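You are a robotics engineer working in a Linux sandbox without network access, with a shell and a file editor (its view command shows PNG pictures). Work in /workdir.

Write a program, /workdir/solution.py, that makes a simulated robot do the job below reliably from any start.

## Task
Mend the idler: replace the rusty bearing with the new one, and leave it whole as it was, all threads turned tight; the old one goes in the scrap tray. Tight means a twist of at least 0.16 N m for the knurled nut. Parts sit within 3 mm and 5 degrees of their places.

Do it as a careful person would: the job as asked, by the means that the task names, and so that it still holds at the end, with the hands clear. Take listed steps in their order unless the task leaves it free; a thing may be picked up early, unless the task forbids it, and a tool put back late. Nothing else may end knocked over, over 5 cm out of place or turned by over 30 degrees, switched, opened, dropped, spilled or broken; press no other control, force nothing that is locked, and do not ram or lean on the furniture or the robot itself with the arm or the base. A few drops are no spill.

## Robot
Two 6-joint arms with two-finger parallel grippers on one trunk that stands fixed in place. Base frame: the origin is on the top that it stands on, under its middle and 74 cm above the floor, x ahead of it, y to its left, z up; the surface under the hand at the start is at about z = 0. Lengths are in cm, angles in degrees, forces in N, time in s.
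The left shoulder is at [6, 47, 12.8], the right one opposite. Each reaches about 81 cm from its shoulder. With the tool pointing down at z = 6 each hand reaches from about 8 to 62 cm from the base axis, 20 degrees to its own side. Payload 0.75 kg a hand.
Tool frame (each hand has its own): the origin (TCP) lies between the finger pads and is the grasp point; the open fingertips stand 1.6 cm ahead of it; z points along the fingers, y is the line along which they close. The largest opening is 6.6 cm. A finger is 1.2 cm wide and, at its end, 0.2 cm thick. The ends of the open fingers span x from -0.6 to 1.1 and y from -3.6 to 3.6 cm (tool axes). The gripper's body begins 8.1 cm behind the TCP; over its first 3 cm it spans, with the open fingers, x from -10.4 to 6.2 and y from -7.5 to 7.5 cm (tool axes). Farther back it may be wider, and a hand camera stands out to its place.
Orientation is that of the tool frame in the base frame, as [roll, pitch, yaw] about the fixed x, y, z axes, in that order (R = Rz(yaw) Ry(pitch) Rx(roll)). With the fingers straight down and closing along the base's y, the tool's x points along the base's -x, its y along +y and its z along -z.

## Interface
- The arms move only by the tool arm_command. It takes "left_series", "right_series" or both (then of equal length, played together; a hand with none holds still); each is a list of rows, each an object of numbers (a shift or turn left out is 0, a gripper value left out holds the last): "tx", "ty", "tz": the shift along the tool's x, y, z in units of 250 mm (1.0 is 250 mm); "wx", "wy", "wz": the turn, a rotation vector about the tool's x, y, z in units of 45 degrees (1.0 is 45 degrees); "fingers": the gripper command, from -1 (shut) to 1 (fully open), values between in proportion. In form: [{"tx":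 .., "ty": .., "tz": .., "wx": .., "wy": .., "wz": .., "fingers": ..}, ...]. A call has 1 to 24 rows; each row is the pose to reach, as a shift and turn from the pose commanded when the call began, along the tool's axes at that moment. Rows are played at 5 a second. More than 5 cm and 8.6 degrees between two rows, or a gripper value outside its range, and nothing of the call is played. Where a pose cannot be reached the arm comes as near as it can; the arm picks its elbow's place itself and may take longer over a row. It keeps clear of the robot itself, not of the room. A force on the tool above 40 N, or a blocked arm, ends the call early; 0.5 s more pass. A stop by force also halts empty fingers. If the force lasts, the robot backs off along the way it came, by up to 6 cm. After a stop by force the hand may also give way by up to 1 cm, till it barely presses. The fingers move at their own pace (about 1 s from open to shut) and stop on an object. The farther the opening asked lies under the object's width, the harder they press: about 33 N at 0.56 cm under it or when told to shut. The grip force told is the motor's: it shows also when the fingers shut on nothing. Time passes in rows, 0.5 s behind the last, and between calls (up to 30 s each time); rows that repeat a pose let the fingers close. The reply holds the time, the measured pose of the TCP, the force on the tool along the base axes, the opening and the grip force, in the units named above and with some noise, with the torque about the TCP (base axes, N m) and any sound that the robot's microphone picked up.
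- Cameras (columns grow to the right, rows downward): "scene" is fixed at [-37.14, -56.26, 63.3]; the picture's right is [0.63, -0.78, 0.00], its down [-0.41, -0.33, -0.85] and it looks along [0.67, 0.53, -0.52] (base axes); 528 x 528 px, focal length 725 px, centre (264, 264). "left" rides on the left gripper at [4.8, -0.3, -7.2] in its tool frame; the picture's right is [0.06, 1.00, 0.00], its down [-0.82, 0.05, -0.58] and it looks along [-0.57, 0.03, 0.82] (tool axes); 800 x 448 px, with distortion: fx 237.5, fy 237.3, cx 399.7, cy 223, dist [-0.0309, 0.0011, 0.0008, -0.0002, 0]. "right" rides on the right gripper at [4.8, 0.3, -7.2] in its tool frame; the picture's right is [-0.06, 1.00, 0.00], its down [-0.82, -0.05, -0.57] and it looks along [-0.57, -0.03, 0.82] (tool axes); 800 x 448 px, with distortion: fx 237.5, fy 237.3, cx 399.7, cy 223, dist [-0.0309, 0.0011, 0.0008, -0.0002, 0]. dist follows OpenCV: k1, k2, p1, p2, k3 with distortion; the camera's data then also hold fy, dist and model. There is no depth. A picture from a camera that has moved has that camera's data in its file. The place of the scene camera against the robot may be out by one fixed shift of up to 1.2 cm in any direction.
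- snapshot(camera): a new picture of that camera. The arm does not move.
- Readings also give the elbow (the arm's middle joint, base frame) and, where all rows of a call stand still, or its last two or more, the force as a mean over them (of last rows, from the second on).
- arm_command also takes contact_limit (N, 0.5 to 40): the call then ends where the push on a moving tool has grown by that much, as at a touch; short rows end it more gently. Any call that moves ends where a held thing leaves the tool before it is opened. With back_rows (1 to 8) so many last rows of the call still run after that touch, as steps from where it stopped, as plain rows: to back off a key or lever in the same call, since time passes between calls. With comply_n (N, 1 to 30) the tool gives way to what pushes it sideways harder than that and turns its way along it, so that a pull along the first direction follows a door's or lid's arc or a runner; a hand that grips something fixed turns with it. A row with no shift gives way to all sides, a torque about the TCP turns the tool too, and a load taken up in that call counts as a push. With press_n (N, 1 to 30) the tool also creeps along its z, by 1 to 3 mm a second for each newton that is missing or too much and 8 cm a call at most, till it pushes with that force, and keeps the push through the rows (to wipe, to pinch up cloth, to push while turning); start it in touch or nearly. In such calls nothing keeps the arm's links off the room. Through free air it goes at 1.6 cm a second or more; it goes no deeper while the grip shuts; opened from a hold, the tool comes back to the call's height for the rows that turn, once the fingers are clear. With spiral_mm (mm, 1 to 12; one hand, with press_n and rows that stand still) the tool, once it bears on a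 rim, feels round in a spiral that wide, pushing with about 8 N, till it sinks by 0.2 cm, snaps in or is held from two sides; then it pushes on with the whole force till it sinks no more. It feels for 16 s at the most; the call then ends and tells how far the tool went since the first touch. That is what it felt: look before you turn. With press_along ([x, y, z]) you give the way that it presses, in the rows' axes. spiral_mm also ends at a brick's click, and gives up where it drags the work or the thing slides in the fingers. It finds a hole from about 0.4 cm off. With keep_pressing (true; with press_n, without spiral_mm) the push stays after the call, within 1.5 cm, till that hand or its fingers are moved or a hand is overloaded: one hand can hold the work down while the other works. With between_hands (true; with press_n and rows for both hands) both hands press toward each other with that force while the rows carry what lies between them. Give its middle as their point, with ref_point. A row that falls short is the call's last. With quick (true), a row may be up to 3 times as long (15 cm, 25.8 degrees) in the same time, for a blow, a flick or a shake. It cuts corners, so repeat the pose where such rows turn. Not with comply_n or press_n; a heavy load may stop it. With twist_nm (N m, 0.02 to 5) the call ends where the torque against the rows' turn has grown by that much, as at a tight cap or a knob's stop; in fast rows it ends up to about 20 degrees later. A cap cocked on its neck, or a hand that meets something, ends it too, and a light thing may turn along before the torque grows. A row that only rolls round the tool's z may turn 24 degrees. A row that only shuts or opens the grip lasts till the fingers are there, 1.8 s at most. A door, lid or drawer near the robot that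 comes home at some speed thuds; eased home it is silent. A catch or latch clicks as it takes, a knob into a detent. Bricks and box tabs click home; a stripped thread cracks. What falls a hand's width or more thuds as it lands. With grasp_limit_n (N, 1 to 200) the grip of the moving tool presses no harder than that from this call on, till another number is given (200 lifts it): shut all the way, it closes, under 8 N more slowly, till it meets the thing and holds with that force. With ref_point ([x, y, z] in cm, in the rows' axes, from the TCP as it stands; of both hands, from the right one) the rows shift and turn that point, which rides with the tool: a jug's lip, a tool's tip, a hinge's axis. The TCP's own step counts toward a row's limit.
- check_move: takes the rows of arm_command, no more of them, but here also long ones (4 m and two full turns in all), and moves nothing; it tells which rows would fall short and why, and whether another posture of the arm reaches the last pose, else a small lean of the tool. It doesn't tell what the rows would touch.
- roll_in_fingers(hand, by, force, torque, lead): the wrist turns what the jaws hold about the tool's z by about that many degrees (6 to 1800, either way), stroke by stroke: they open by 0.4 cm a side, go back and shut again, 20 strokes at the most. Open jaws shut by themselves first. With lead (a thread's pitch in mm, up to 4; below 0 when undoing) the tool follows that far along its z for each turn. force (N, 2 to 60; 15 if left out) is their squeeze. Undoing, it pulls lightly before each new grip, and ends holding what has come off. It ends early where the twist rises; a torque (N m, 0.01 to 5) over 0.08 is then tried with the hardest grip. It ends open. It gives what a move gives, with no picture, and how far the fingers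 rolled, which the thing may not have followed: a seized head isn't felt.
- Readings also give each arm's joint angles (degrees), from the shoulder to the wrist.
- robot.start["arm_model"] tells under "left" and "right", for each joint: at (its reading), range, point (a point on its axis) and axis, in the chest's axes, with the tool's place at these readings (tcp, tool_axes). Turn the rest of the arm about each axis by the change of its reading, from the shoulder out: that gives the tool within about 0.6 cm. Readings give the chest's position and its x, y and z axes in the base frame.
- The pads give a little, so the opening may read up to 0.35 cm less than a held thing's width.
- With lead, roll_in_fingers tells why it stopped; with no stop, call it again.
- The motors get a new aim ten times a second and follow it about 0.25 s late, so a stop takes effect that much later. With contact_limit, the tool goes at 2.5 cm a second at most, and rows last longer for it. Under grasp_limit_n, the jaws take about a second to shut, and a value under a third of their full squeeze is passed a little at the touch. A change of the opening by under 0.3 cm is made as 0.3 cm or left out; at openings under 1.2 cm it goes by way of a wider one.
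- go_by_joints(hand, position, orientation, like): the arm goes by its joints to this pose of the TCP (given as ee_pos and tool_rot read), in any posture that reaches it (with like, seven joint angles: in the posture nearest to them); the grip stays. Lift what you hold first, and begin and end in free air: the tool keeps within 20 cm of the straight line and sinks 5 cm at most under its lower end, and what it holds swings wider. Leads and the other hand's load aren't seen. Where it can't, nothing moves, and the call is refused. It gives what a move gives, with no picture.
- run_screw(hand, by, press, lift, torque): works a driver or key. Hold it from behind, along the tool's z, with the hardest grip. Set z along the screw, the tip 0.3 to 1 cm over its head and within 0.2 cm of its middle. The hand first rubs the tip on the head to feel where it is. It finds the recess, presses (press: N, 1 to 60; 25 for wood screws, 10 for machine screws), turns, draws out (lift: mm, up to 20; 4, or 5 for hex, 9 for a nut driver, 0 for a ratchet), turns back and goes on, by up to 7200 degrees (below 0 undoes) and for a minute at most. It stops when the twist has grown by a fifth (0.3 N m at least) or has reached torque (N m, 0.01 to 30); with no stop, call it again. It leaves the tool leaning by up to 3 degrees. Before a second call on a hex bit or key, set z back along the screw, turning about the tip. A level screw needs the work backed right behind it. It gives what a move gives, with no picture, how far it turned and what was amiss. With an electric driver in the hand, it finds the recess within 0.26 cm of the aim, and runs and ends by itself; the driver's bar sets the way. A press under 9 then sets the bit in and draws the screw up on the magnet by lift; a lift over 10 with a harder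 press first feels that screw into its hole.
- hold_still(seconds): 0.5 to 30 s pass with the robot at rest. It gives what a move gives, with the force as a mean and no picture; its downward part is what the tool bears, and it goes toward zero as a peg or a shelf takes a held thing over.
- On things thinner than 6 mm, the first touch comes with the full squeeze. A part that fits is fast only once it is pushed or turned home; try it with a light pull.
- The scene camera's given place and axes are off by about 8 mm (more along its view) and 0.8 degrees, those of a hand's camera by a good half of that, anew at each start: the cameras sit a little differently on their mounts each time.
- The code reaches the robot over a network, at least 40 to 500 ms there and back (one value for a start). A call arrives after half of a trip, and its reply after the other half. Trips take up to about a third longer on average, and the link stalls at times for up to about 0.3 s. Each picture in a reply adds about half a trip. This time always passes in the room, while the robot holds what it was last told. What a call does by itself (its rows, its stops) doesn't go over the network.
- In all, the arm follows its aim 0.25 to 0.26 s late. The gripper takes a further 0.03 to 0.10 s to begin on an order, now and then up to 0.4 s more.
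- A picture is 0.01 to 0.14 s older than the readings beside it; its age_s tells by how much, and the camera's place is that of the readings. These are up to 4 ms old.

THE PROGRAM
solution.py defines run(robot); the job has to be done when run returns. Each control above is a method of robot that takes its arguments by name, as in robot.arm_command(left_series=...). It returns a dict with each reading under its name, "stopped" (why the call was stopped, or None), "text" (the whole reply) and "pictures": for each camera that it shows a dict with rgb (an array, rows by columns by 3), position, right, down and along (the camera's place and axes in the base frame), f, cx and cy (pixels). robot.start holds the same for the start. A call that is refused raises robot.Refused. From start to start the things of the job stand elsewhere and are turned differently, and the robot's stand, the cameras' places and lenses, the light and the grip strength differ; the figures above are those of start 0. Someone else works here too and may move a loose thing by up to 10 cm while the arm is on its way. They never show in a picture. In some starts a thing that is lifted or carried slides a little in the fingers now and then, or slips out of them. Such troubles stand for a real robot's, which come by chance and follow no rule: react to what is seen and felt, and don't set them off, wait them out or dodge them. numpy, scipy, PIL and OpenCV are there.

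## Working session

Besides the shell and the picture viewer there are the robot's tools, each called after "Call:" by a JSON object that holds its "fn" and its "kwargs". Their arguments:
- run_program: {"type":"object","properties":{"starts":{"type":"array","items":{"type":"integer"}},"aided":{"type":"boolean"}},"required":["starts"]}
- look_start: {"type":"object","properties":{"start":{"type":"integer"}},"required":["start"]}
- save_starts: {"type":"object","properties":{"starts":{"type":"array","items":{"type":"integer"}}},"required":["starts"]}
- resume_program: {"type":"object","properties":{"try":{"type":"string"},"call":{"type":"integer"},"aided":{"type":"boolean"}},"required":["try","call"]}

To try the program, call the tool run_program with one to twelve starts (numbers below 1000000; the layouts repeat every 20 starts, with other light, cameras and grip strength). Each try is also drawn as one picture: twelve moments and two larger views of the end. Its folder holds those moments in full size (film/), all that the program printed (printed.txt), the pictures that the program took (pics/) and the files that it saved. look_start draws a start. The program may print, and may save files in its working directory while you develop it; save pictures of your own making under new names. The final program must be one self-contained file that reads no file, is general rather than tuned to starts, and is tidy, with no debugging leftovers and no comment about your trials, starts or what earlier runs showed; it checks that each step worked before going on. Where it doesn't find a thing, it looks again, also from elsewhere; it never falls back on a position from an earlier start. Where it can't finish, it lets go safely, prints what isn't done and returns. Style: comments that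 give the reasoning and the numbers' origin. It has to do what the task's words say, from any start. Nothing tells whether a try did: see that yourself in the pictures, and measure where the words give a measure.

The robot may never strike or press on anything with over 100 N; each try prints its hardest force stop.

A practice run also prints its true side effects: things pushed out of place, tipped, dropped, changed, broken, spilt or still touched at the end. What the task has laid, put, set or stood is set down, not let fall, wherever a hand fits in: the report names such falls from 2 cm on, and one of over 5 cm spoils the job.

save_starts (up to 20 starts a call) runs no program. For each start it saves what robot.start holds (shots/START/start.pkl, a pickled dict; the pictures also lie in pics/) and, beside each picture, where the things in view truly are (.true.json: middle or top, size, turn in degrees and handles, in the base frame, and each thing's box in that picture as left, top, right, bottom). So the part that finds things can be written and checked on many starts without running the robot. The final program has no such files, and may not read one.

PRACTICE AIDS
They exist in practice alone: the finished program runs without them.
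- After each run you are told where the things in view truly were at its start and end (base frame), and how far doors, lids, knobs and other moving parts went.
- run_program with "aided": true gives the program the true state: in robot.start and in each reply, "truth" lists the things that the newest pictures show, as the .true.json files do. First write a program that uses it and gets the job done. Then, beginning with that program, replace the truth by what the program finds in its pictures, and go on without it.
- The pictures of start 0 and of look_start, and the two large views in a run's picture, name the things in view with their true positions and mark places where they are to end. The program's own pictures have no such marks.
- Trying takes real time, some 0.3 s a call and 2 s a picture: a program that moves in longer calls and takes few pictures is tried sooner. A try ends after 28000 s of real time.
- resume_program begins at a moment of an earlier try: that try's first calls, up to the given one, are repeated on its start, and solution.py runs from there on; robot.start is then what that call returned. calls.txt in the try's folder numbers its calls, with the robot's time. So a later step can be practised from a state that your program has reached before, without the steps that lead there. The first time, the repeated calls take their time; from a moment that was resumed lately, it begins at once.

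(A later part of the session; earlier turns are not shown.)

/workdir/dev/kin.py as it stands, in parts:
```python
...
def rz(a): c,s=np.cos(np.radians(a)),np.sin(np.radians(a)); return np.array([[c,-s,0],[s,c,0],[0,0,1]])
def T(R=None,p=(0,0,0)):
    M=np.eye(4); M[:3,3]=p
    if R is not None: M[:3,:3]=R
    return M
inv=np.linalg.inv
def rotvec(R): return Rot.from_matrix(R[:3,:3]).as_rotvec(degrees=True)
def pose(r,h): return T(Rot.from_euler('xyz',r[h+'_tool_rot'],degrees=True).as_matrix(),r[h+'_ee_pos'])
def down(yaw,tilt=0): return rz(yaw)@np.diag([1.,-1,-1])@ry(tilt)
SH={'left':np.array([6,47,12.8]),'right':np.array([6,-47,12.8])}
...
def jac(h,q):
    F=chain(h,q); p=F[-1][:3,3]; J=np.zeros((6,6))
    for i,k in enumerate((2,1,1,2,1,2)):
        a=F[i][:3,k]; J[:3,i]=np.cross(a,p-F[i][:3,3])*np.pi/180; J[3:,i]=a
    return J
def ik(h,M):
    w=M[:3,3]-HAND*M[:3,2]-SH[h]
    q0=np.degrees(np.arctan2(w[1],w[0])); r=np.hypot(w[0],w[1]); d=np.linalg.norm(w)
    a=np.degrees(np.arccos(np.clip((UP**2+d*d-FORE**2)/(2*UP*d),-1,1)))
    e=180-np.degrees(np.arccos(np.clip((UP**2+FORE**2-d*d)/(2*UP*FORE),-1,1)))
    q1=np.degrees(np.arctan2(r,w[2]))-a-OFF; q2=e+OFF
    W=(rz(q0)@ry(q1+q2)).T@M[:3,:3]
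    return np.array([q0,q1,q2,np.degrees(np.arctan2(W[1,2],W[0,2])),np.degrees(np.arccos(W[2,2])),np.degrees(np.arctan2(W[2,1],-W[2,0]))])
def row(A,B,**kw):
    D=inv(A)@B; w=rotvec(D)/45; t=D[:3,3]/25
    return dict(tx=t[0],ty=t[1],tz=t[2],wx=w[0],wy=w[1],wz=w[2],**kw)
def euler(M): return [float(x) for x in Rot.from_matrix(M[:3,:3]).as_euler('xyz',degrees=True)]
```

```bash
cd /workdir; python3 -c "
import sys; sys.path.insert(0,'dev')
from kin import *
np.set_printoptions(precision=2,suppress=True,linewidth=200)
for s in (0,8):
  L=pickle.load(open(f'runs/003_start{s}/log.pkl','rb'))
  q0=L[0]['qc']; h=L[0]['h']; print(q0)
  for j in range(5):
    e=[l for l in L if l['tag']==f'j{j}']
    print('cmd',np.array([l['qc'][j]-q0[j] for l in e]))
    print('q  ',np.array([ik(h,pose(l['r'],h))[j]-q0[j] for l in e]))
    print('lag',np.array([l['qc'][j]-ik(h,pose(l['r'],h))[j] for l in e]))
    print('tau',np.array([(jac(h,l['qc']).T@np.r_[np.array(l['r'][h+'_force'])*180/np.pi/100,l['r'][h+'_wrist_torque']])[j] for l in e]))
    print()
"; python3 -c "import matplotlib; print(matplotlib.__version__)"
```

```text
[67.33 13.61 79.39  0.   86.99 -0.  ]
cmd [ 0.25  0.5   0.75  1.    1.5   2.    3.    2.5   2.    1.5   1.    0.5   0.   -0.5  -1.   -2.   -3.   -2.   -1.    0.  ]
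q   [ 0.23  0.45  0.63  0.87  1.41  1.91  2.77  2.61  2.24  1.86  1.33  0.75  0.24 -0.23 -0.8  -1.82 -2.91 -2.34 -1.38 -0.23]
lag [ 0.02  0.05  0.12  0.13  0.09  0.09  0.23 -0.11 -0.24 -0.36 -0.33 -0.25 -0.24 -0.27 -0.2  -0.18 -0.09  0.34  0.38  0.23]
tau [-0.52  0.1   0.03 -0.38 -0.29 -0.53 -0.54  0.03  0.15  0.39  0.32  0.62  0.31  0.58  0.29  0.01  0.42 -0.52 -0.16  0.06]

cmd [ 0.25  0.5   0.75  1.    1.5   2.    3.    2.5   2.    1.5   1.    0.5   0.   -0.5  -1.   -2.   -3.   -2.   -1.    0.  ]
q   [ 1.91  1.9   1.92  1.89  1.92  2.29  3.1   3.15  3.03  3.03  3.05  2.97  2.5   1.8   1.29  0.48 -0.66 -0.64 -0.66  0.28]
lag [-1.66 -1.4  -1.17 -0.89 -0.42 -0.29 -0.1  -0.65 -1.03 -1.53 -2.05 -2.47 -2.5  -2.3  -2.29 -2.48 -2.34 -1.36 -0.34 -0.28]
tau [ 0.31  0.16  0.21  0.28 -0.69  0.14  0.08 -0.44  0.93  0.75  2.61  1.11  1.37  0.42 -0.    1.33  1.34  0.13 -1.01 -0.87]

cmd [ 0.25  0.5   0.75  1.    1.5   2.    3.    2.5   2.    1.5   1.    0.5   0.   -0.5  -1.   -2.   -3.   -2.   -1.    0.  ]
q   [ 0.29  0.49  0.68  1.11  1.53  2.01  2.88  2.87  2.92  2.55  2.08  1.44  1.05  0.44 -0.19 -1.3  -2.47 -1.81 -0.93  0.12]
lag [-0.04  0.01  0.07 -0.11 -0.03 -0.01  0.12 -0.37 -0.92 -1.05 -1.08 -0.94 -1.05 -0.94 -0.81 -0.7  -0.53 -0.19 -0.07 -0.12]
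tau [-2.54 -2.04 -1.4  -2.05 -2.04 -0.49 -1.78  2.19  3.34  4.17  4.45  4.26  2.41  4.39  5.04  5.14  2.18 -2.27 -2.32 -2.09]

cmd [ 0.38  0.75  1.12  1.5   2.25  3.    4.5   3.75  3.    2.25  1.5   0.75  0.   -0.75 -1.5  -3.   -4.5  -3.   -1.5   0.  ]
q   [ 0.3   0.6   1.    1.4   2.1   2.9   4.11  3.91  3.01  2.2   1.4   0.9   0.1  -0.6  -1.4  -2.91 -4.31 -3.31 -1.8  -0.  ]
lag [ 0.08  0.15  0.12  0.1   0.15  0.1   0.39 -0.16 -0.01  0.05  0.1  -0.15 -0.1  -0.15 -0.1  -0.09 -0.19  0.31  0.3   0.  ]
tau [ 0.02 -0.09 -0.    0.05 -0.03 -0.   -0.05  0.04  0.16 -0.    0.22 -0.1   0.06  0.21  0.18 -0.05 -0.16 -0.03 -0.38 -0.01]

cmd [ 0.38  0.75  1.12  1.5   2.25  3.    4.5   3.75  3.    2.25  1.5   0.75  0.   -0.75 -1.5  -3.   -4.5  -3.   -1.5   0.  ]
q   [ 0.3   1.1   0.89  1.46  1.85  2.88  3.9   3.75  2.68  2.47  1.55  0.98  0.13 -0.56 -1.3  -3.06 -4.01 -3.42 -1.63 -0.44]
lag [ 0.07 -0.35  0.24  0.04  0.4   0.12  0.6   0.    0.32 -0.22 -0.05 -0.23 -0.13 -0.19 -0.2   0.06 -0.49  0.42  0.13  0.44]
tau [ 2.29  1.64 -0.11  0.49 -1.31  0.41 -0.82  0.05 -0.79  0.98  1.3   0.37  1.02  1.17  2.18 -0.48  1.84 -0.05  0.94  0.05]

[-59.58  -2.14  99.85   0.    82.3   -0.  ]
cmd [ 0.25  0.5   0.75  1.    1.5   2.    3.    2.5   2.    1.5   1.    0.5   0.   -0.5  -1.   -2.   -3.   -2.   -1.    0.  ]
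q   [ 0.22  0.32  0.58  0.63  1.33  1.76  2.82  2.72  2.14  1.49  1.19  0.81 -0.05 -0.21 -1.01 -1.71 -2.79 -2.2  -1.17 -0.13]
lag [ 0.03  0.18  0.17  0.37  0.17  0.24  0.18 -0.22 -0.14  0.01 -0.19 -0.31  0.05 -0.29  0.01 -0.29 -0.21  0.2   0.17  0.13]
tau [-0.17 -0.32 -0.41 -0.37 -0.03 -0.34 -0.22  0.43  0.22  0.25  0.29  0.14  0.17  0.7   0.5   0.   -0.07 -0.34 -0.04 -0.4 ]

cmd [ 0.25  0.5   0.75  1.    1.5   2.    3.    2.5   2.    1.5   1.    0.5   0.   -0.5  -1.   -2.   -3.   -2.   -1.    0.  ]
q   [ 0.5   0.5   0.86  0.92  1.41  2.06  2.91  2.95  2.94  2.95  2.77  2.23  1.96  1.13  0.73 -0.25 -1.29 -1.28 -1.15 -0.16]
lag [-0.25  0.   -0.11  0.08  0.09 -0.06  0.09 -0.45 -0.94 -1.45 -1.77 -1.73 -1.96 -1.63 -1.73 -1.75 -1.71 -0.72  0.15  0.16]
tau [-0.11 -1.06 -0.73 -1.06 -1.21 -0.78 -0.9   0.14  0.54  0.69  0.86  0.32  1.2   0.61  0.89  0.31  0.73 -0.47 -1.08 -1.32]

cmd [ 0.25  0.5   0.75  1.    1.5   2.    3.    2.5   2.    1.5   1.    0.5   0.   -0.5  -1.   -2.   -3.   -2.   -1.    0.  ]
q   [ 0.25  0.63  0.74  1.22  1.45  1.81  3.05  3.02  2.87  2.37  2.18  1.41  1.23  0.64  0.21 -0.96 -2.1  -2.18 -1.   -0.19]
lag [-0.   -0.13  0.01 -0.22  0.05  0.19 -0.05 -0.52 -0.87 -0.87 -1.18 -0.91 -1.23 -1.14 -1.21 -1.04 -0.9   0.18 -0.    0.19]
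tau [-2.15 -2.48 -2.25 -0.74 -2.41 -2.36 -2.14 -0.5   4.68  4.32  3.56  4.53  3.83  4.38  4.18  4.63  3.46  0.33 -0.48 -2.22]

cmd [ 0.38  0.75  1.12  1.5   2.25  3.    4.5   3.75  3.    2.25  1.5   0.75  0.   -0.75 -1.5  -3.   -4.5  -3.   -1.5   0.  ]
q   [ 0.    0.51  1.11  1.11  2.02  2.63  4.35  3.94  3.23  2.43  1.72  0.91  0.2  -0.5  -1.21 -2.63 -4.45 -3.23 -1.62 -0.1 ]
lag [ 0.37  0.24  0.02  0.39  0.23  0.37  0.15 -0.19 -0.23 -0.18 -0.22 -0.16 -0.2  -0.25 -0.29 -0.37 -0.05  0.23  0.12  0.1 ]
tau [-0.3  -0.04  0.27 -0.19 -0.03 -0.24  0.14  0.13  0.23  0.1   0.04  0.12  0.29  0.17  0.31  0.27 -0.08 -0.39 -0.29 -0.08]

cmd [ 0.38  0.75  1.12  1.5   2.25  3.    4.5   3.75  3.    2.25  1.5   0.75  0.   -0.75 -1.5  -3.   -4.5  -3.   -1.5   0.  ]
q   [ 0.42  0.42  0.86  1.14  2.29  2.77  4.16  3.71  3.38  2.19  1.78  0.68  0.37 -0.65 -1.12 -2.52 -4.37 -3.26 -1.75 -0.05]
lag [-0.04  0.33  0.27  0.36 -0.04  0.23  0.34  0.04 -0.38  0.06 -0.28  0.07 -0.37 -0.1  -0.38 -0.48 -0.13  0.26  0.25  0.05]
tau [-0.19 -1.39 -0.28 -0.65  0.13 -0.42 -0.76 -0.42  0.77  0.11  0.56 -0.58  1.17  0.13  0.9   0.97  0.11 -0.53 -0.24  0.01]
Traceback (most recent call last):
  File "<string>", line 1, in <module>
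    import matplotlib; print(matplotlib.__version__)
    ^^^^^^^^^^^^^^^^^
ModuleNotFoundError: No module named 'matplotlib'
```

```bash
cd /workdir; cat > dev/vis.py <<'EOF'
import cv2
from scipy.ndimage import map_coordinates, gaussian_filter1d
class Picture:
    def __init__(s,p):
        s.rgb=p['rgb']; s.img=p['rgb'].astype(np.float32)
        U,_,Vt=np.linalg.svd(np.array([p['right'],p['down'],p['along']],float).T)
        s.told=T(U@Vt,p['position'])
        s.f=np.array([p['f'],p.get('fy',p['f'])]); s.c=np.array([p['cx'],p['cy']])
        s.dist=np.array(p.get('dist',np.zeros(5)),float)
    def project(s,P):
        P=np.asarray(P,float)
        z=np.maximum(P[...,2],1e-3); x,y=P[...,0]/z,P[...,1]/z
        k1,k2,p1,p2,k3=s.dist; r2=np.minimum(x*x+y*y,6); g=1+r2*(k1+r2*(k2+r2*k3))
        return np.stack([x*g+2*p1*x*y+p2*(r2+2*x*x),y*g+p1*(r2+2*y*y)+2*p2*x*y],-1)*s.f+s.c
    def rays(s,uv):
        K=np.array([[s.f[0],0,s.c[0]],[0,s.f[1],s.c[1]],[0,0,1]])
        n=cv2.undistortPointsIter(np.asarray(uv,float).reshape(-1,1,2),K,s.dist,None,None,(3,30,1e-6))[:,0]
        return np.c_[n,np.ones(len(n))]
    def sample(s,uv):
        uv=uv.astype(np.float32)
        return cv2.remap(s.img,uv[...,0],uv[...,1],cv2.INTER_CUBIC,borderMode=cv2.BORDER_REPLICATE)
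    def inside(s,uv,m=2):
        h,w=s.rgb.shape[:2]
        return (uv[...,0]>m)&(uv[...,0]<w-1-m)&(uv[...,1]>m)&(uv[...,1]<h-1-m)
def app(M,P): return np.asarray(P,float)@M[:3,:3].T+M[:3,3]
def twist(x): return T(Rot.from_rotvec(x[3:],degrees=True).as_matrix(),x[:3])
def circle(r,z,n=48,c=(0,0)):
    a=np.arange(n)*2*np.pi/n
    return np.c_[c[0]+r*np.cos(a),c[1]+r*np.sin(a),np.full(n,z)],np.c_[-np.sin(a),np.cos(a),np.zeros(n)]
def hidden(P,C,cyls,grow=0.):
    d=C-P; out=np.zeros(len(P),bool)
    for r,z0,z1 in cyls:
        with np.errstate(all='ignore'):
            ta,tb=(z0+.01-P[:,2])/d[:,2],(z1-.01-P[:,2])/d[:,2]
        t0,t1=np.maximum(np.minimum(ta,tb),0),np.minimum(np.maximum(ta,tb),1)
        t=np.clip(-(P[:,:2]*d[:,:2]).sum(1)/np.maximum((d[:,:2]**2).sum(1),1e-9),t0,t1)
        out|=(t1>t0)&(np.linalg.norm(P[:,:2]+t[:,None]*d[:,:2],axis=1)<r+grow-.01)
    return out
def plate_edges(C,L=8,W=5.2,H=1.2,B=0.):
    P,Tn=[],[]
    for n,a,b in (((1,0),L,W),((0,1),W,L),((-1,0),L,W),((0,-1),W,L)):
        n=np.array(n,float); t=np.array([-n[1],n[0]]); s=np.arange(-b+.4,b-.39,.3)
        z=B if C[:2]@n>a else H
        P.append(np.c_[n*a+s[:,None]*t,np.full(len(s),z)]); Tn.append(np.tile([*t,0],(len(s),1)))
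    return np.vstack(P),np.vstack(Tn)
def normals(pic,M,P,Tn):
    uv=pic.project(app(M,P)); t=pic.project(app(M,P+.01*Tn))-uv
    t/=np.linalg.norm(t,axis=1)[:,None]+1e-12
    return uv,np.c_[-t[:,1],t[:,0]],t
def profiles(pic,uv,n,t,w):
    s=np.arange(-w-2,w+2.01,.5)
    pr=sum(pic.sample(uv[:,None]+s[None,:,None]*n[:,None]+k*t[:,None]) for k in (-1,0,1))/3
    return s,pr
def peak(s,g,w):
    g=g.copy(); sc=g*np.exp(-.5*(s/(1.2*w))**2); sc[:,abs(s)>w]=-1e9
    sc[:,1:-1][(g[:,1:-1]<g[:,:-2])|(g[:,1:-1]<g[:,2:])]=-1e9
    k=np.clip(sc.argmax(1),1,len(s)-2); i=np.arange(len(g))
    a,b,c=g[i,k-1],g[i,k],g[i,k+1]
    d=np.clip(.5*(a-c)/np.minimum(a-2*b+c,-1e-6),-.5,.5)
    return s[k]+.5*d,np.where(sc[i,k]>-1e8,b,0),k
def plate_search(pic,M,P,Tn,w):
    uv,n,t=normals(pic,M,P,Tn)
    s,pr=profiles(pic,uv,n,t,w+1)
    R,G,B=np.moveaxis(pr,-1,0)
    red=gaussian_filter1d((R-G)/(R+G+10),1.5,axis=1)
    g=gaussian_filter1d(R,1.2,axis=1,order=1)*2
    ok=(np.roll(red,5,1)<-.03)&(np.roll(red,-5,1)>.05)
    d,st,k=peak(s,np.where(ok,g,np.minimum(g,0)),w)
    good=(st>3)&pic.inside(uv+d[:,None]*n,4)
    return uv+d[:,None]*n,n,good
def solve(pic,M,P,q,n,wt,scale,prior=None,it=4):
    for _ in range(it):
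        f=lambda M:((pic.project(app(M,P))-q)*n).sum(1)
        r=f(M); J=np.array([(f(M@twist(e*1e-3))-r)/1e-3 for e in np.eye(6)]).T
        w=wt/(1+(r/scale)**2)
        H=J.T@(J*w[:,None])+np.eye(6)*1e-3; g=J.T@(w*r)
        M=M@twist(-np.linalg.solve(H,g))
    return M,f(M),H
def fit_plate(pic,M,ws=(30,15,6,3,2),cyls=[(4.2,3.9,5.2),(1.6,5,11.6)],**kw):
    for w in ws:
        C=inv(M)[:3,3]
        P,Tn=plate_edges(C,**kw); v=~hidden(P,C,cyls,.3); P,Tn=P[v],Tn[v]
        q,n,good=plate_search(pic,M,P,Tn,w)
        M,r,H=solve(pic,M,P[good],q[good],n[good],1.,max(w/8,.3))
    return M,r,q[good],H
EOF
cat > dev/t1.py <<'EOF'
exec(open('dev/kin.py').read()); exec(open('dev/vis.py').read())
np.set_printoptions(precision=2,suppress=True,linewidth=200)
for s in (0,8):
    L=pickle.load(open(f'runs/003_start{s}/log.pkl','rb')); h=L[0]['h']
    b=[t for t in L[0]['r']['truth'] if t['name']=='idler bracket'] if L[0]['r'].get('truth') else None
    B={0:T(rz(-139),[22.5,-7.5,0]),8:T(rz(-132),[23.5,17.2,0])}[s]
    for i,l in enumerate(L):
        if i%3: continue
        pic=Picture(l['pic']); M,r,q,H=fit_plate(pic,inv(pic.told)@B)
        cam=B@inv(M); tool=cam@inv(pic.told)@pose(l['r'],h)
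        print(i,l['tag'],l['qc']-L[0]['qc'],len(r),round(np.median(abs(r)),2),'dp',tool[:3,3]-pose(l['r'],h)[:3,3],'dR',rotvec(cam@inv(pic.told)),'dq',ik(h,tool)-ik(h,pose(l['r'],h)))
        if i==0:
            im=cv2.resize(pic.rgb[:230,280:520,::-1],None,fx=4,fy=4,interpolation=cv2.INTER_CUBIC)
            for u in q: cv2.circle(im,tuple(np.round((u-[280,0]+.5)*4-.5).astype(int)),1,(0,0,255),-1)
            cv2.imwrite(f'tmp/f{s}.png',im)
cv2.imwrite('tmp/a.png',np.hstack([cv2.imread(f'tmp/f{s}.png') for s in (0,8)]))
EOF
python3 dev/t1.py
```

```text
0  [0. 0. 0. 0. 0. 0.] 129 0.1 dp [-0.6   0.14  0.1 ] dR [ 0.31 -2.09  0.73] dq [ 1.64 -0.95  1.2  -1.81 -1.29  1.09]
3 j0 [0.75 0.   0.   0.   0.   0.  ] 126 0.08 dp [-0.54  0.1   0.09] dR [ 0.44 -1.89  0.74] dq [ 1.45 -0.98  1.25 -1.59 -1.35  0.87]
6 j0 [2. 0. 0. 0. 0. 0.] 130 0.1 dp [-0.67  0.06  0.06] dR [ 0.61 -2.29  0.69] dq [ 1.77 -1.32  1.79 -1.93 -1.81  1.28]
9 j0 [2. 0. 0. 0. 0. 0.] 132 0.12 dp [-0.62  0.1   0.07] dR [ 0.57 -2.16  0.7 ] dq [ 1.68 -1.13  1.5  -1.82 -1.61  1.17]
12 j0 [0.5 0.  0.  0.  0.  0. ] 131 0.1 dp [-0.55  0.08  0.08] dR [ 0.54 -2.02  0.74] dq [ 1.51 -1.13  1.49 -1.67 -1.57  0.95]
15 j0 [-1.  0.  0.  0.  0.  0.] 130 0.11 dp [-0.56  0.09  0.1 ] dR [ 0.51 -2.02  0.73] dq [ 1.5  -1.17  1.5  -1.65 -1.57  0.95]
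18 j0 [-2.  0.  0.  0.  0.  0.] 135 0.11 dp [-0.53  0.11  0.11] dR [ 0.44 -1.97  0.71] dq [ 1.45 -1.11  1.38 -1.6  -1.48  0.91]
21 j1 [0.   0.25 0.   0.   0.   0.  ] 130 0.08 dp [-0.49  0.09  0.11] dR [ 0.54 -1.86  0.77] dq [ 1.35 -1.06  1.31 -1.5  -1.45  0.74]
24 j1 [0. 1. 0. 0. 0. 0.] 129 0.08 dp [-0.49  0.08  0.11] dR [ 0.54 -1.76  0.77] dq [ 1.3  -1.06  1.32 -1.42 -1.42  0.68]
27 j1 [0. 3. 0. 0. 0. 0.] 131 0.12 dp [-0.53  0.07  0.11] dR [ 0.55 -1.9   0.8 ] dq [ 1.4  -1.14  1.44 -1.54 -1.51  0.8 ]
30 j1 [0.  1.5 0.  0.  0.  0. ] 133 0.11 dp [-0.57  0.12  0.1 ] dR [ 0.46 -2.07  0.73] dq [ 1.56 -1.06  1.35 -1.71 -1.48  1.05]
33 j1 [0. 0. 0. 0. 0. 0.] 131 0.09 dp [-0.51  0.14  0.12] dR [ 0.33 -1.89  0.77] dq [ 1.44 -0.86  1.01 -1.6  -1.15  0.86]
36 j1 [ 0. -2.  0.  0.  0.  0.] 129 0.09 dp [-0.54  0.12  0.09] dR [ 0.42 -1.91  0.75] dq [ 1.48 -0.97  1.22 -1.61 -1.34  0.86]
39 j1 [ 0. -1.  0.  0.  0.  0.] 126 0.1 dp [-0.49  0.1   0.13] dR [ 0.46 -1.76  0.72] dq [ 1.35 -0.96  1.13 -1.47 -1.24  0.71]
42 j2 [0.  0.  0.5 0.  0.  0. ] 129 0.09 dp [-0.5   0.12  0.12] dR [ 0.34 -1.83  0.72] dq [ 1.41 -0.85  1.   -1.57 -1.13  0.82]
45 j2 [0.  0.  1.5 0.  0.  0. ] 139 0.12 dp [-0.53  0.09  0.12] dR [ 0.51 -1.88  0.72] dq [ 1.44 -1.07  1.29 -1.55 -1.39  0.87]
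48 j2 [0.  0.  2.5 0.  0.  0. ] 140 0.11 dp [-0.55  0.11  0.11] dR [ 0.37 -2.01  0.75] dq [ 1.57 -0.99  1.19 -1.7  -1.28  1.02]
51 j2 [0. 0. 1. 0. 0. 0.] 139 0.1 dp [-0.55  0.12  0.11] dR [ 0.35 -2.09  0.73] dq [ 1.6  -0.97  1.18 -1.79 -1.29  1.07]
54 j2 [ 0.   0.  -0.5  0.   0.   0. ] 130 0.08 dp [-0.56  0.09  0.12] dR [ 0.41 -1.99  0.68] dq [ 1.54 -1.04  1.29 -1.7  -1.35  1.  ]
57 j2 [ 0.  0. -3.  0.  0.  0.] 109 0.09 dp [-0.46  0.07  0.11] dR [ 0.55 -1.67  0.67] dq [ 1.22 -1.03  1.31 -1.37 -1.41  0.6 ]
60 j2 [0. 0. 0. 0. 0. 0.] 124 0.08 dp [-0.46  0.08  0.12] dR [ 0.54 -1.7   0.74] dq [ 1.26 -1.01  1.22 -1.38 -1.34  0.62]
63 j3 [0.   0.   0.   1.12 0.   0.  ] 127 0.1 dp [-0.54  0.07  0.08] dR [ 0.49 -1.92  0.72] dq [ 1.45 -1.1   1.41 -1.6  -1.48  0.83]
66 j3 [0. 0. 0. 3. 0. 0.] 130 0.11 dp [-0.52  0.11  0.11] dR [ 0.31 -1.93  0.59] dq [ 1.48 -0.89  1.01 -1.68 -1.16  0.96]
69 j3 [0. 0. 0. 3. 0. 0.] 129 0.08 dp [-0.55  0.07  0.1 ] dR [ 0.45 -1.98  0.61] dq [ 1.49 -1.08  1.31 -1.67 -1.41  0.94]
72 j3 [0.   0.   0.   0.75 0.   0.  ] 132 0.1 dp [-0.48  0.14  0.12] dR [ 0.33 -1.8   0.67] dq [ 1.39 -0.8   0.91 -1.54 -1.09  0.82]
75 j3 [ 0.   0.   0.  -1.5  0.   0. ] 132 0.12 dp [-0.57  0.09  0.11] dR [ 0.51 -1.98  0.76] dq [ 1.53 -1.13  1.45 -1.65 -1.49  0.95]
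78 j3 [ 0.  0.  0. -3.  0.  0.] 128 0.11 dp [-0.48  0.13  0.12] dR [ 0.4  -1.8   0.81] dq [ 1.38 -0.89  1.12 -1.53 -1.22  0.75]
81 j4 [0.   0.   0.   0.   0.38 0.  ] 133 0.11 dp [-0.57  0.13  0.11] dR [ 0.29 -2.03  0.69] dq [ 1.61 -0.92  1.11 -1.77 -1.2   1.07]
84 j4 [0.  0.  0.  0.  1.5 0. ] 140 0.12 dp [-0.55  0.15  0.13] dR [ 0.29 -2.02  0.69] dq [ 1.59 -0.87  0.99 -1.74 -1.13  1.03]
87 j4 [0.  0.  0.  0.  4.5 0. ] 141 0.13 dp [-0.52  0.17  0.11] dR [ 0.36 -2.04  0.71] dq [ 1.57 -0.86  0.98 -1.69 -1.2   1.  ]
90 j4 [0.   0.   0.   0.   2.25 0.  ] 140 0.14 dp [-0.55  0.1   0.09] dR [ 0.54 -2.1   0.67] dq [ 1.56 -1.14  1.43 -1.71 -1.55  1.04]
93 j4 [0. 0. 0. 0. 0. 0.] 133 0.1 dp [-0.53  0.08  0.1 ] dR [ 0.48 -1.94  0.7 ] dq [ 1.47 -1.08  1.36 -1.62 -1.44  0.9 ]
96 j4 [ 0.  0.  0.  0. -3.  0.] 105 0.1 dp [-0.51  0.09  0.07] dR [ 0.43 -1.82  0.72] dq [ 1.38 -0.97  1.29 -1.57 -1.38  0.8 ]
99 j4 [ 0.   0.   0.   0.  -1.5  0. ] 118 0.09 dp [-0.51  0.06  0.08] dR [ 0.51 -1.8   0.72] dq [ 1.35 -1.08  1.41 -1.5  -1.46  0.75]
102 j5 [0.   0.   0.   0.   0.   0.75] 127 0.09 dp [-0.48  0.09  0.11] dR [ 0.51 -1.77  0.76] dq [ 1.32 -1.    1.24 -1.46 -1.37  0.68]
105 j5 [0.   0.   0.   0.   0.   2.25] 128 0.1 dp [-0.55  0.11  0.13] dR [ 0.51 -1.92  0.71] dq [ 1.48 -1.06  1.29 -1.6  -1.4   0.9 ]
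108 j5 [0.   0.   0.   0.   0.   3.75] 129 0.09 dp [-0.55  0.17  0.13] dR [ 0.29 -1.88  0.72] dq [ 1.54 -0.78  0.89 -1.63 -1.06  0.94]
111 j5 [0.  0.  0.  0.  0.  1.5] 130 0.11 dp [-0.53  0.11  0.11] dR [ 0.45 -1.93  0.69] dq [ 1.47 -1.01  1.24 -1.62 -1.36  0.92]
114 j5 [ 0.    0.    0.    0.    0.   -0.75] 130 0.11 dp [-0.51  0.11  0.11] dR [ 0.41 -1.95  0.71] dq [ 1.46 -0.97  1.18 -1.66 -1.31  0.89]
117 j5 [ 0.   0.   0.   0.   0.  -4.5] 132 0.11 dp [-0.49  0.07  0.11] dR [ 0.44 -1.87  0.71] dq [ 1.37 -1.03  1.27 -1.57 -1.34  0.78]
120 j5 [0. 0. 0. 0. 0. 0.] 130 0.11 dp [-0.45  0.12  0.11] dR [ 0.37 -1.66  0.72] dq [ 1.27 -0.8   0.94 -1.4  -1.09  0.66]
0  [0. 0. 0. 0. 0. 0.] 139 0.16 dp [ 0.49 -0.43 -0.49] dR [ 1.16 -3.1  -2.51] dq [-1.52  0.89 -0.03  3.31 -1.39  0.48]
3 j0 [0.75 0.   0.   0.   0.   0.  ] 141 0.14 dp [ 0.48 -0.38 -0.48] dR [ 1.05 -3.03 -2.54] dq [-1.43  0.75  0.1   3.18 -1.48  0.61]
6 j0 [2. 0. 0. 0. 0. 0.] 140 0.17 dp [ 0.52 -0.43 -0.51] dR [ 1.31 -2.92 -2.55] dq [-1.45  1.02 -0.15  3.22 -1.29  0.58]
9 j0 [2. 0. 0. 0. 0. 0.] 144 0.16 dp [ 0.45 -0.49 -0.45] dR [ 1.54 -3.12 -2.44] dq [-1.78  1.09 -0.36  3.51 -1.07  0.1 ]
12 j0 [0.5 0.  0.  0.  0.  0. ] 142 0.16 dp [ 0.46 -0.42 -0.48] dR [ 1.24 -3.04 -2.53] dq [-1.56  0.9  -0.07  3.29 -1.31  0.44]
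15 j0 [-1.  0.  0.  0.  0.  0.] 133 0.11 dp [ 0.52 -0.46 -0.49] dR [ 1.13 -3.04 -2.56] dq [-1.46  1.   -0.17  3.26 -1.32  0.57]
18 j0 [-2.  0.  0.  0.  0.  0.] 136 0.16 dp [ 0.47 -0.5  -0.53] dR [ 1.1  -3.13 -2.53] dq [-1.58  1.04 -0.14  3.33 -1.38  0.41]
21 j1 [0.   0.25 0.   0.   0.   0.  ] 140 0.15 dp [ 0.43 -0.44 -0.51] dR [ 1.22 -3.13 -2.51] dq [-1.65  0.89 -0.01  3.37 -1.38  0.3 ]
24 j1 [0. 1. 0. 0. 0. 0.] 139 0.15 dp [ 0.51 -0.4  -0.49] dR [ 1.09 -2.97 -2.59] dq [-1.38  0.88 -0.05  3.18 -1.37  0.66]
27 j1 [0. 3. 0. 0. 0. 0.] 141 0.16 dp [ 0.53 -0.44 -0.54] dR [ 1.21 -2.9  -2.69] dq [-1.42  1.1  -0.25  3.22 -1.24  0.61]
30 j1 [0.  1.5 0.  0.  0.  0. ] 142 0.17 dp [ 0.47 -0.44 -0.54] dR [ 1.14 -3.01 -2.66] dq [-1.53  0.97 -0.09  3.28 -1.39  0.45]
33 j1 [0. 0. 0. 0. 0. 0.] 141 0.15 dp [ 0.43 -0.41 -0.52] dR [ 1.08 -3.14 -2.62] dq [-1.6   0.79  0.1   3.34 -1.51  0.38]
36 j1 [ 0. -2.  0.  0.  0.  0.] 141 0.16 dp [ 0.46 -0.45 -0.5 ] dR [ 1.26 -3.12 -2.49] dq [-1.64  0.95 -0.09  3.37 -1.32  0.34]
39 j1 [ 0. -1.  0.  0.  0.  0.] 136 0.1 dp [ 0.49 -0.46 -0.47] dR [ 1.28 -3.05 -2.5 ] dq [-1.55  1.   -0.18  3.3  -1.23  0.5 ]
42 j2 [0.  0.  0.5 0.  0.  0. ] 141 0.18 dp [ 0.49 -0.49 -0.48] dR [ 1.28 -3.04 -2.5 ] dq [-1.59  1.08 -0.28  3.33 -1.2   0.37]
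45 j2 [0.  0.  1.5 0.  0.  0. ] 135 0.17 dp [ 0.47 -0.5  -0.51] dR [ 1.35 -3.02 -2.52] dq [-1.66  1.16 -0.32  3.35 -1.16  0.28]
48 j2 [0.  0.  2.5 0.  0.  0. ] 139 0.16 dp [ 0.48 -0.46 -0.53] dR [ 1.25 -3.03 -2.61] dq [-1.64  1.07 -0.19  3.34 -1.3   0.28]
51 j2 [0. 0. 1. 0. 0. 0.] 133 0.14 dp [ 0.51 -0.44 -0.51] dR [ 1.23 -2.98 -2.64] dq [-1.52  1.04 -0.19  3.28 -1.28  0.48]
54 j2 [ 0.   0.  -0.5  0.   0.   0. ] 141 0.16 dp [ 0.45 -0.45 -0.49] dR [ 1.23 -3.15 -2.52] dq [-1.65  0.92 -0.08  3.39 -1.34  0.3 ]
57 j2 [ 0.  0. -3.  0.  0.  0.] 130 0.13 dp [ 0.36 -0.49 -0.47] dR [ 1.39 -3.36 -2.36] dq [-1.9   0.9  -0.05  3.64 -1.29  0.02]
60 j2 [0. 0. 0. 0. 0. 0.] 138 0.15 dp [ 0.4  -0.49 -0.49] dR [ 1.32 -3.24 -2.45] dq [-1.8   0.96 -0.12  3.52 -1.28  0.1 ]
63 j3 [0.   0.   0.   1.12 0.   0.  ] 137 0.17 dp [ 0.5  -0.48 -0.45] dR [ 1.33 -2.95 -2.54] dq [-1.51  1.08 -0.31  3.26 -1.11  0.5 ]
66 j3 [0. 0. 0. 3. 0. 0.] 139 0.16 dp [ 0.5  -0.46 -0.42] dR [ 1.23 -2.94 -2.57] dq [-1.47  0.96 -0.17  3.22 -1.22  0.53]
69 j3 [0. 0. 0. 3. 0. 0.] 137 0.16 dp [ 0.5  -0.51 -0.4 ] dR [ 1.38 -3.03 -2.53] dq [-1.59  1.09 -0.32  3.37 -1.1   0.34]
72 j3 [0.   0.   0.   0.75 0.   0.  ] 141 0.17 dp [ 0.47 -0.46 -0.47] dR [ 1.27 -3.1  -2.48] dq [-1.61  0.96 -0.12  3.37 -1.29  0.3 ]
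75 j3 [ 0.   0.   0.  -1.5  0.   0. ] 140 0.13 dp [ 0.44 -0.43 -0.52] dR [ 1.09 -3.17 -2.53] dq [-1.61  0.83  0.04  3.34 -1.49  0.41]
78 j3 [ 0.  0.  0. -3.  0.  0.] 139 0.16 dp [ 0.45 -0.43 -0.57] dR [ 1.16 -3.13 -2.48] dq [-1.6   0.95 -0.07  3.33 -1.4   0.42]
81 j4 [0.   0.   0.   0.   0.38 0.  ] 136 0.15 dp [ 0.52 -0.4  -0.48] dR [ 1.05 -2.94 -2.57] dq [-1.35  0.87 -0.04  3.12 -1.4   0.72]
84 j4 [0.  0.  0.  0.  1.5 0. ] 138 0.17 dp [ 0.53 -0.47 -0.5 ] dR [ 1.33 -2.94 -2.52] dq [-1.5   1.15 -0.33  3.27 -1.13  0.5 ]
87 j4 [0.  0.  0.  0.  4.5 0. ] 136 0.18 dp [ 0.53 -0.45 -0.53] dR [ 1.24 -2.93 -2.51] dq [-1.52  1.08 -0.21  3.24 -1.26  0.46]
90 j4 [0.   0.   0.   0.   2.25 0.  ] 134 0.17 dp [ 0.52 -0.47 -0.52] dR [ 1.25 -2.93 -2.55] dq [-1.52  1.11 -0.24  3.23 -1.24  0.51]
93 j4 [0. 0. 0. 0. 0. 0.] 136 0.14 dp [ 0.49 -0.4  -0.49] dR [ 1.17 -3.06 -2.57] dq [-1.49  0.88 -0.03  3.29 -1.36  0.54]
96 j4 [ 0.  0.  0.  0. -3.  0.] 129 0.18 dp [ 0.37 -0.55 -0.49] dR [ 1.51 -3.3  -2.5 ] dq [-1.92  1.12 -0.29  3.67 -1.14 -0.02]
99 j4 [ 0.   0.   0.   0.  -1.5  0. ] 136 0.15 dp [ 0.46 -0.47 -0.49] dR [ 1.32 -3.01 -2.56] dq [-1.57  1.06 -0.24  3.3  -1.18  0.45]
102 j5 [0.   0.   0.   0.   0.   0.75] 141 0.14 dp [ 0.43 -0.5  -0.5 ] dR [ 1.35 -3.15 -2.5 ] dq [-1.74  1.06 -0.22  3.45 -1.22  0.19]
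105 j5 [0.   0.   0.   0.   0.   2.25] 138 0.17 dp [ 0.49 -0.48 -0.48] dR [ 1.29 -3.02 -2.53] dq [-1.57  1.07 -0.27  3.31 -1.19  0.42]
108 j5 [0.   0.   0.   0.   0.   3.75] 139 0.18 dp [ 0.47 -0.47 -0.48] dR [ 1.25 -3.1  -2.51] dq [-1.62  1.   -0.19  3.36 -1.27  0.34]
111 j5 [0.  0.  0.  0.  0.  1.5] 140 0.12 dp [ 0.45 -0.43 -0.48] dR [ 1.17 -3.15 -2.53] dq [-1.61  0.86 -0.01  3.37 -1.39  0.37]
114 j5 [ 0.    0.    0.    0.    0.   -0.75] 137 0.16 dp [ 0.45 -0.45 -0.5 ] dR [ 1.24 -3.15 -2.48] dq [-1.66  0.94 -0.06  3.4  -1.36  0.27]
117 j5 [ 0.   0.   0.   0.   0.  -4.5] 138 0.18 dp [ 0.47 -0.4  -0.49] dR [ 1.18 -3.03 -2.55] dq [-1.51  0.87 -0.01  3.27 -1.35  0.5 ]
120 j5 [0. 0. 0. 0. 0. 0.] 136 0.15 dp [ 0.49 -0.43 -0.5 ] dR [ 1.22 -3.07 -2.51] dq [-1.53  0.96 -0.11  3.32 -1.32  0.43]
```

View /workdir/tmp/a.png

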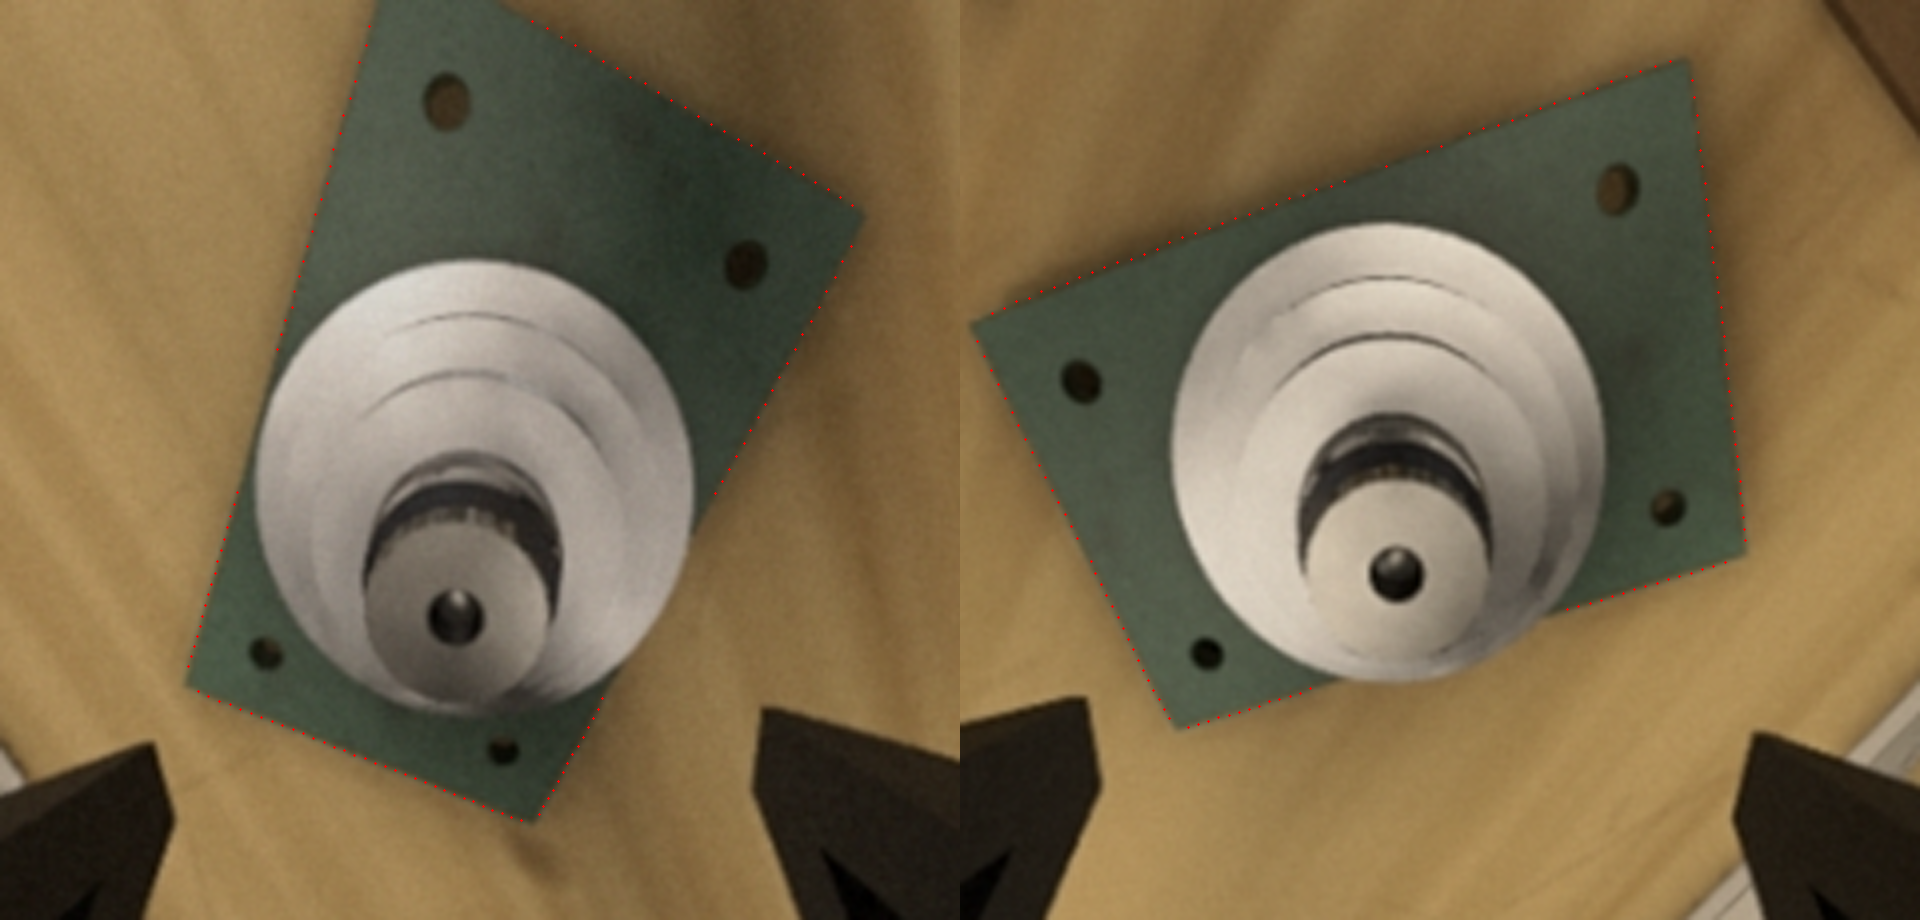

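```bash
cd /workdir; cat > dev/exp2.py <<'EOF'
def run(robot):
    np.set_printoptions(precision=2,suppress=True,linewidth=200)
    TR={t['name']:t for t in robot.start['truth']}
    c=np.array(TR['knurled nut']['centre'])
    rng=np.random.default_rng(1)
    log=[]; cmd={}; R={}
    def go(h,M,fingers=None,tag='',pic=True):
        A=cmd[h]; D=inv(A)@M
        n=int(max(1,np.ceil(np.linalg.norm(D[:3,3])/3),np.ceil(np.linalg.norm(rotvec(D))/7)))
        Ms=[A@T(Rot.from_rotvec(rotvec(D)*k/n,degrees=True).as_matrix(),D[:3,3]*k/n) for k in range(1,n+1)]+[M]*(2 if fingers is None else 4)
        while Ms:
            kw={} if fingers is None else dict(fingers=fingers)
            r=robot.arm_command(**{h+'_series':[row(cmd[h],m,**kw) for m in Ms[:24]]}); cmd[h]=Ms[:24][-1]; Ms=Ms[24:]
        if r['stopped']: print(r['text'])
        p=robot.snapshot(camera=h)['pictures'][h] if pic else None
        log.append(dict(cmd=cmd[h],r=r,pic=p,tag=tag,h=h))
    def park(h):
        s=1 if h=='left' else -1
        return T(down(180),[30,47*s,30])
    for h in ('left','right'):
        M=park(h); robot.go_by_joints(hand=h,position=list(map(float,M[:3,3])),orientation=euler(M)); cmd[h]=M
    for h in ('left','right'):
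        for f in (1,.6,.2,-.2,-.6,-1,1):
            go(h,T(down(180,12),[22,47*(1 if h=='left' else -1),10]),f,'finger')
        go(h,park(h),pic=False)
        az=np.degrees(np.arctan2(*(c-SH[h])[1::-1])); u=rz(az)[:,0]
        k=0
        while k<18:
            p=c*[1,1,0]+rz(az)@[rng.uniform(-16,2),rng.uniform(-7,7),rng.uniform(17,28)]
            M=T(down(az+180+rng.uniform(-50,50),rng.uniform(-10,15)),p)
            q=ik(h,M)
            if q[2]<35 or p[0]<15 or p[0]>c[0]+4: continue
            go(h,M,tag='view'); k+=1
        go(h,park(h),pic=False)
    pickle.dump(dict(log=log,truth=TR),open('log.pkl','wb'))
EOF
cat dev/kin.py dev/exp2.py > solution.py
```

```text
(no output)
```

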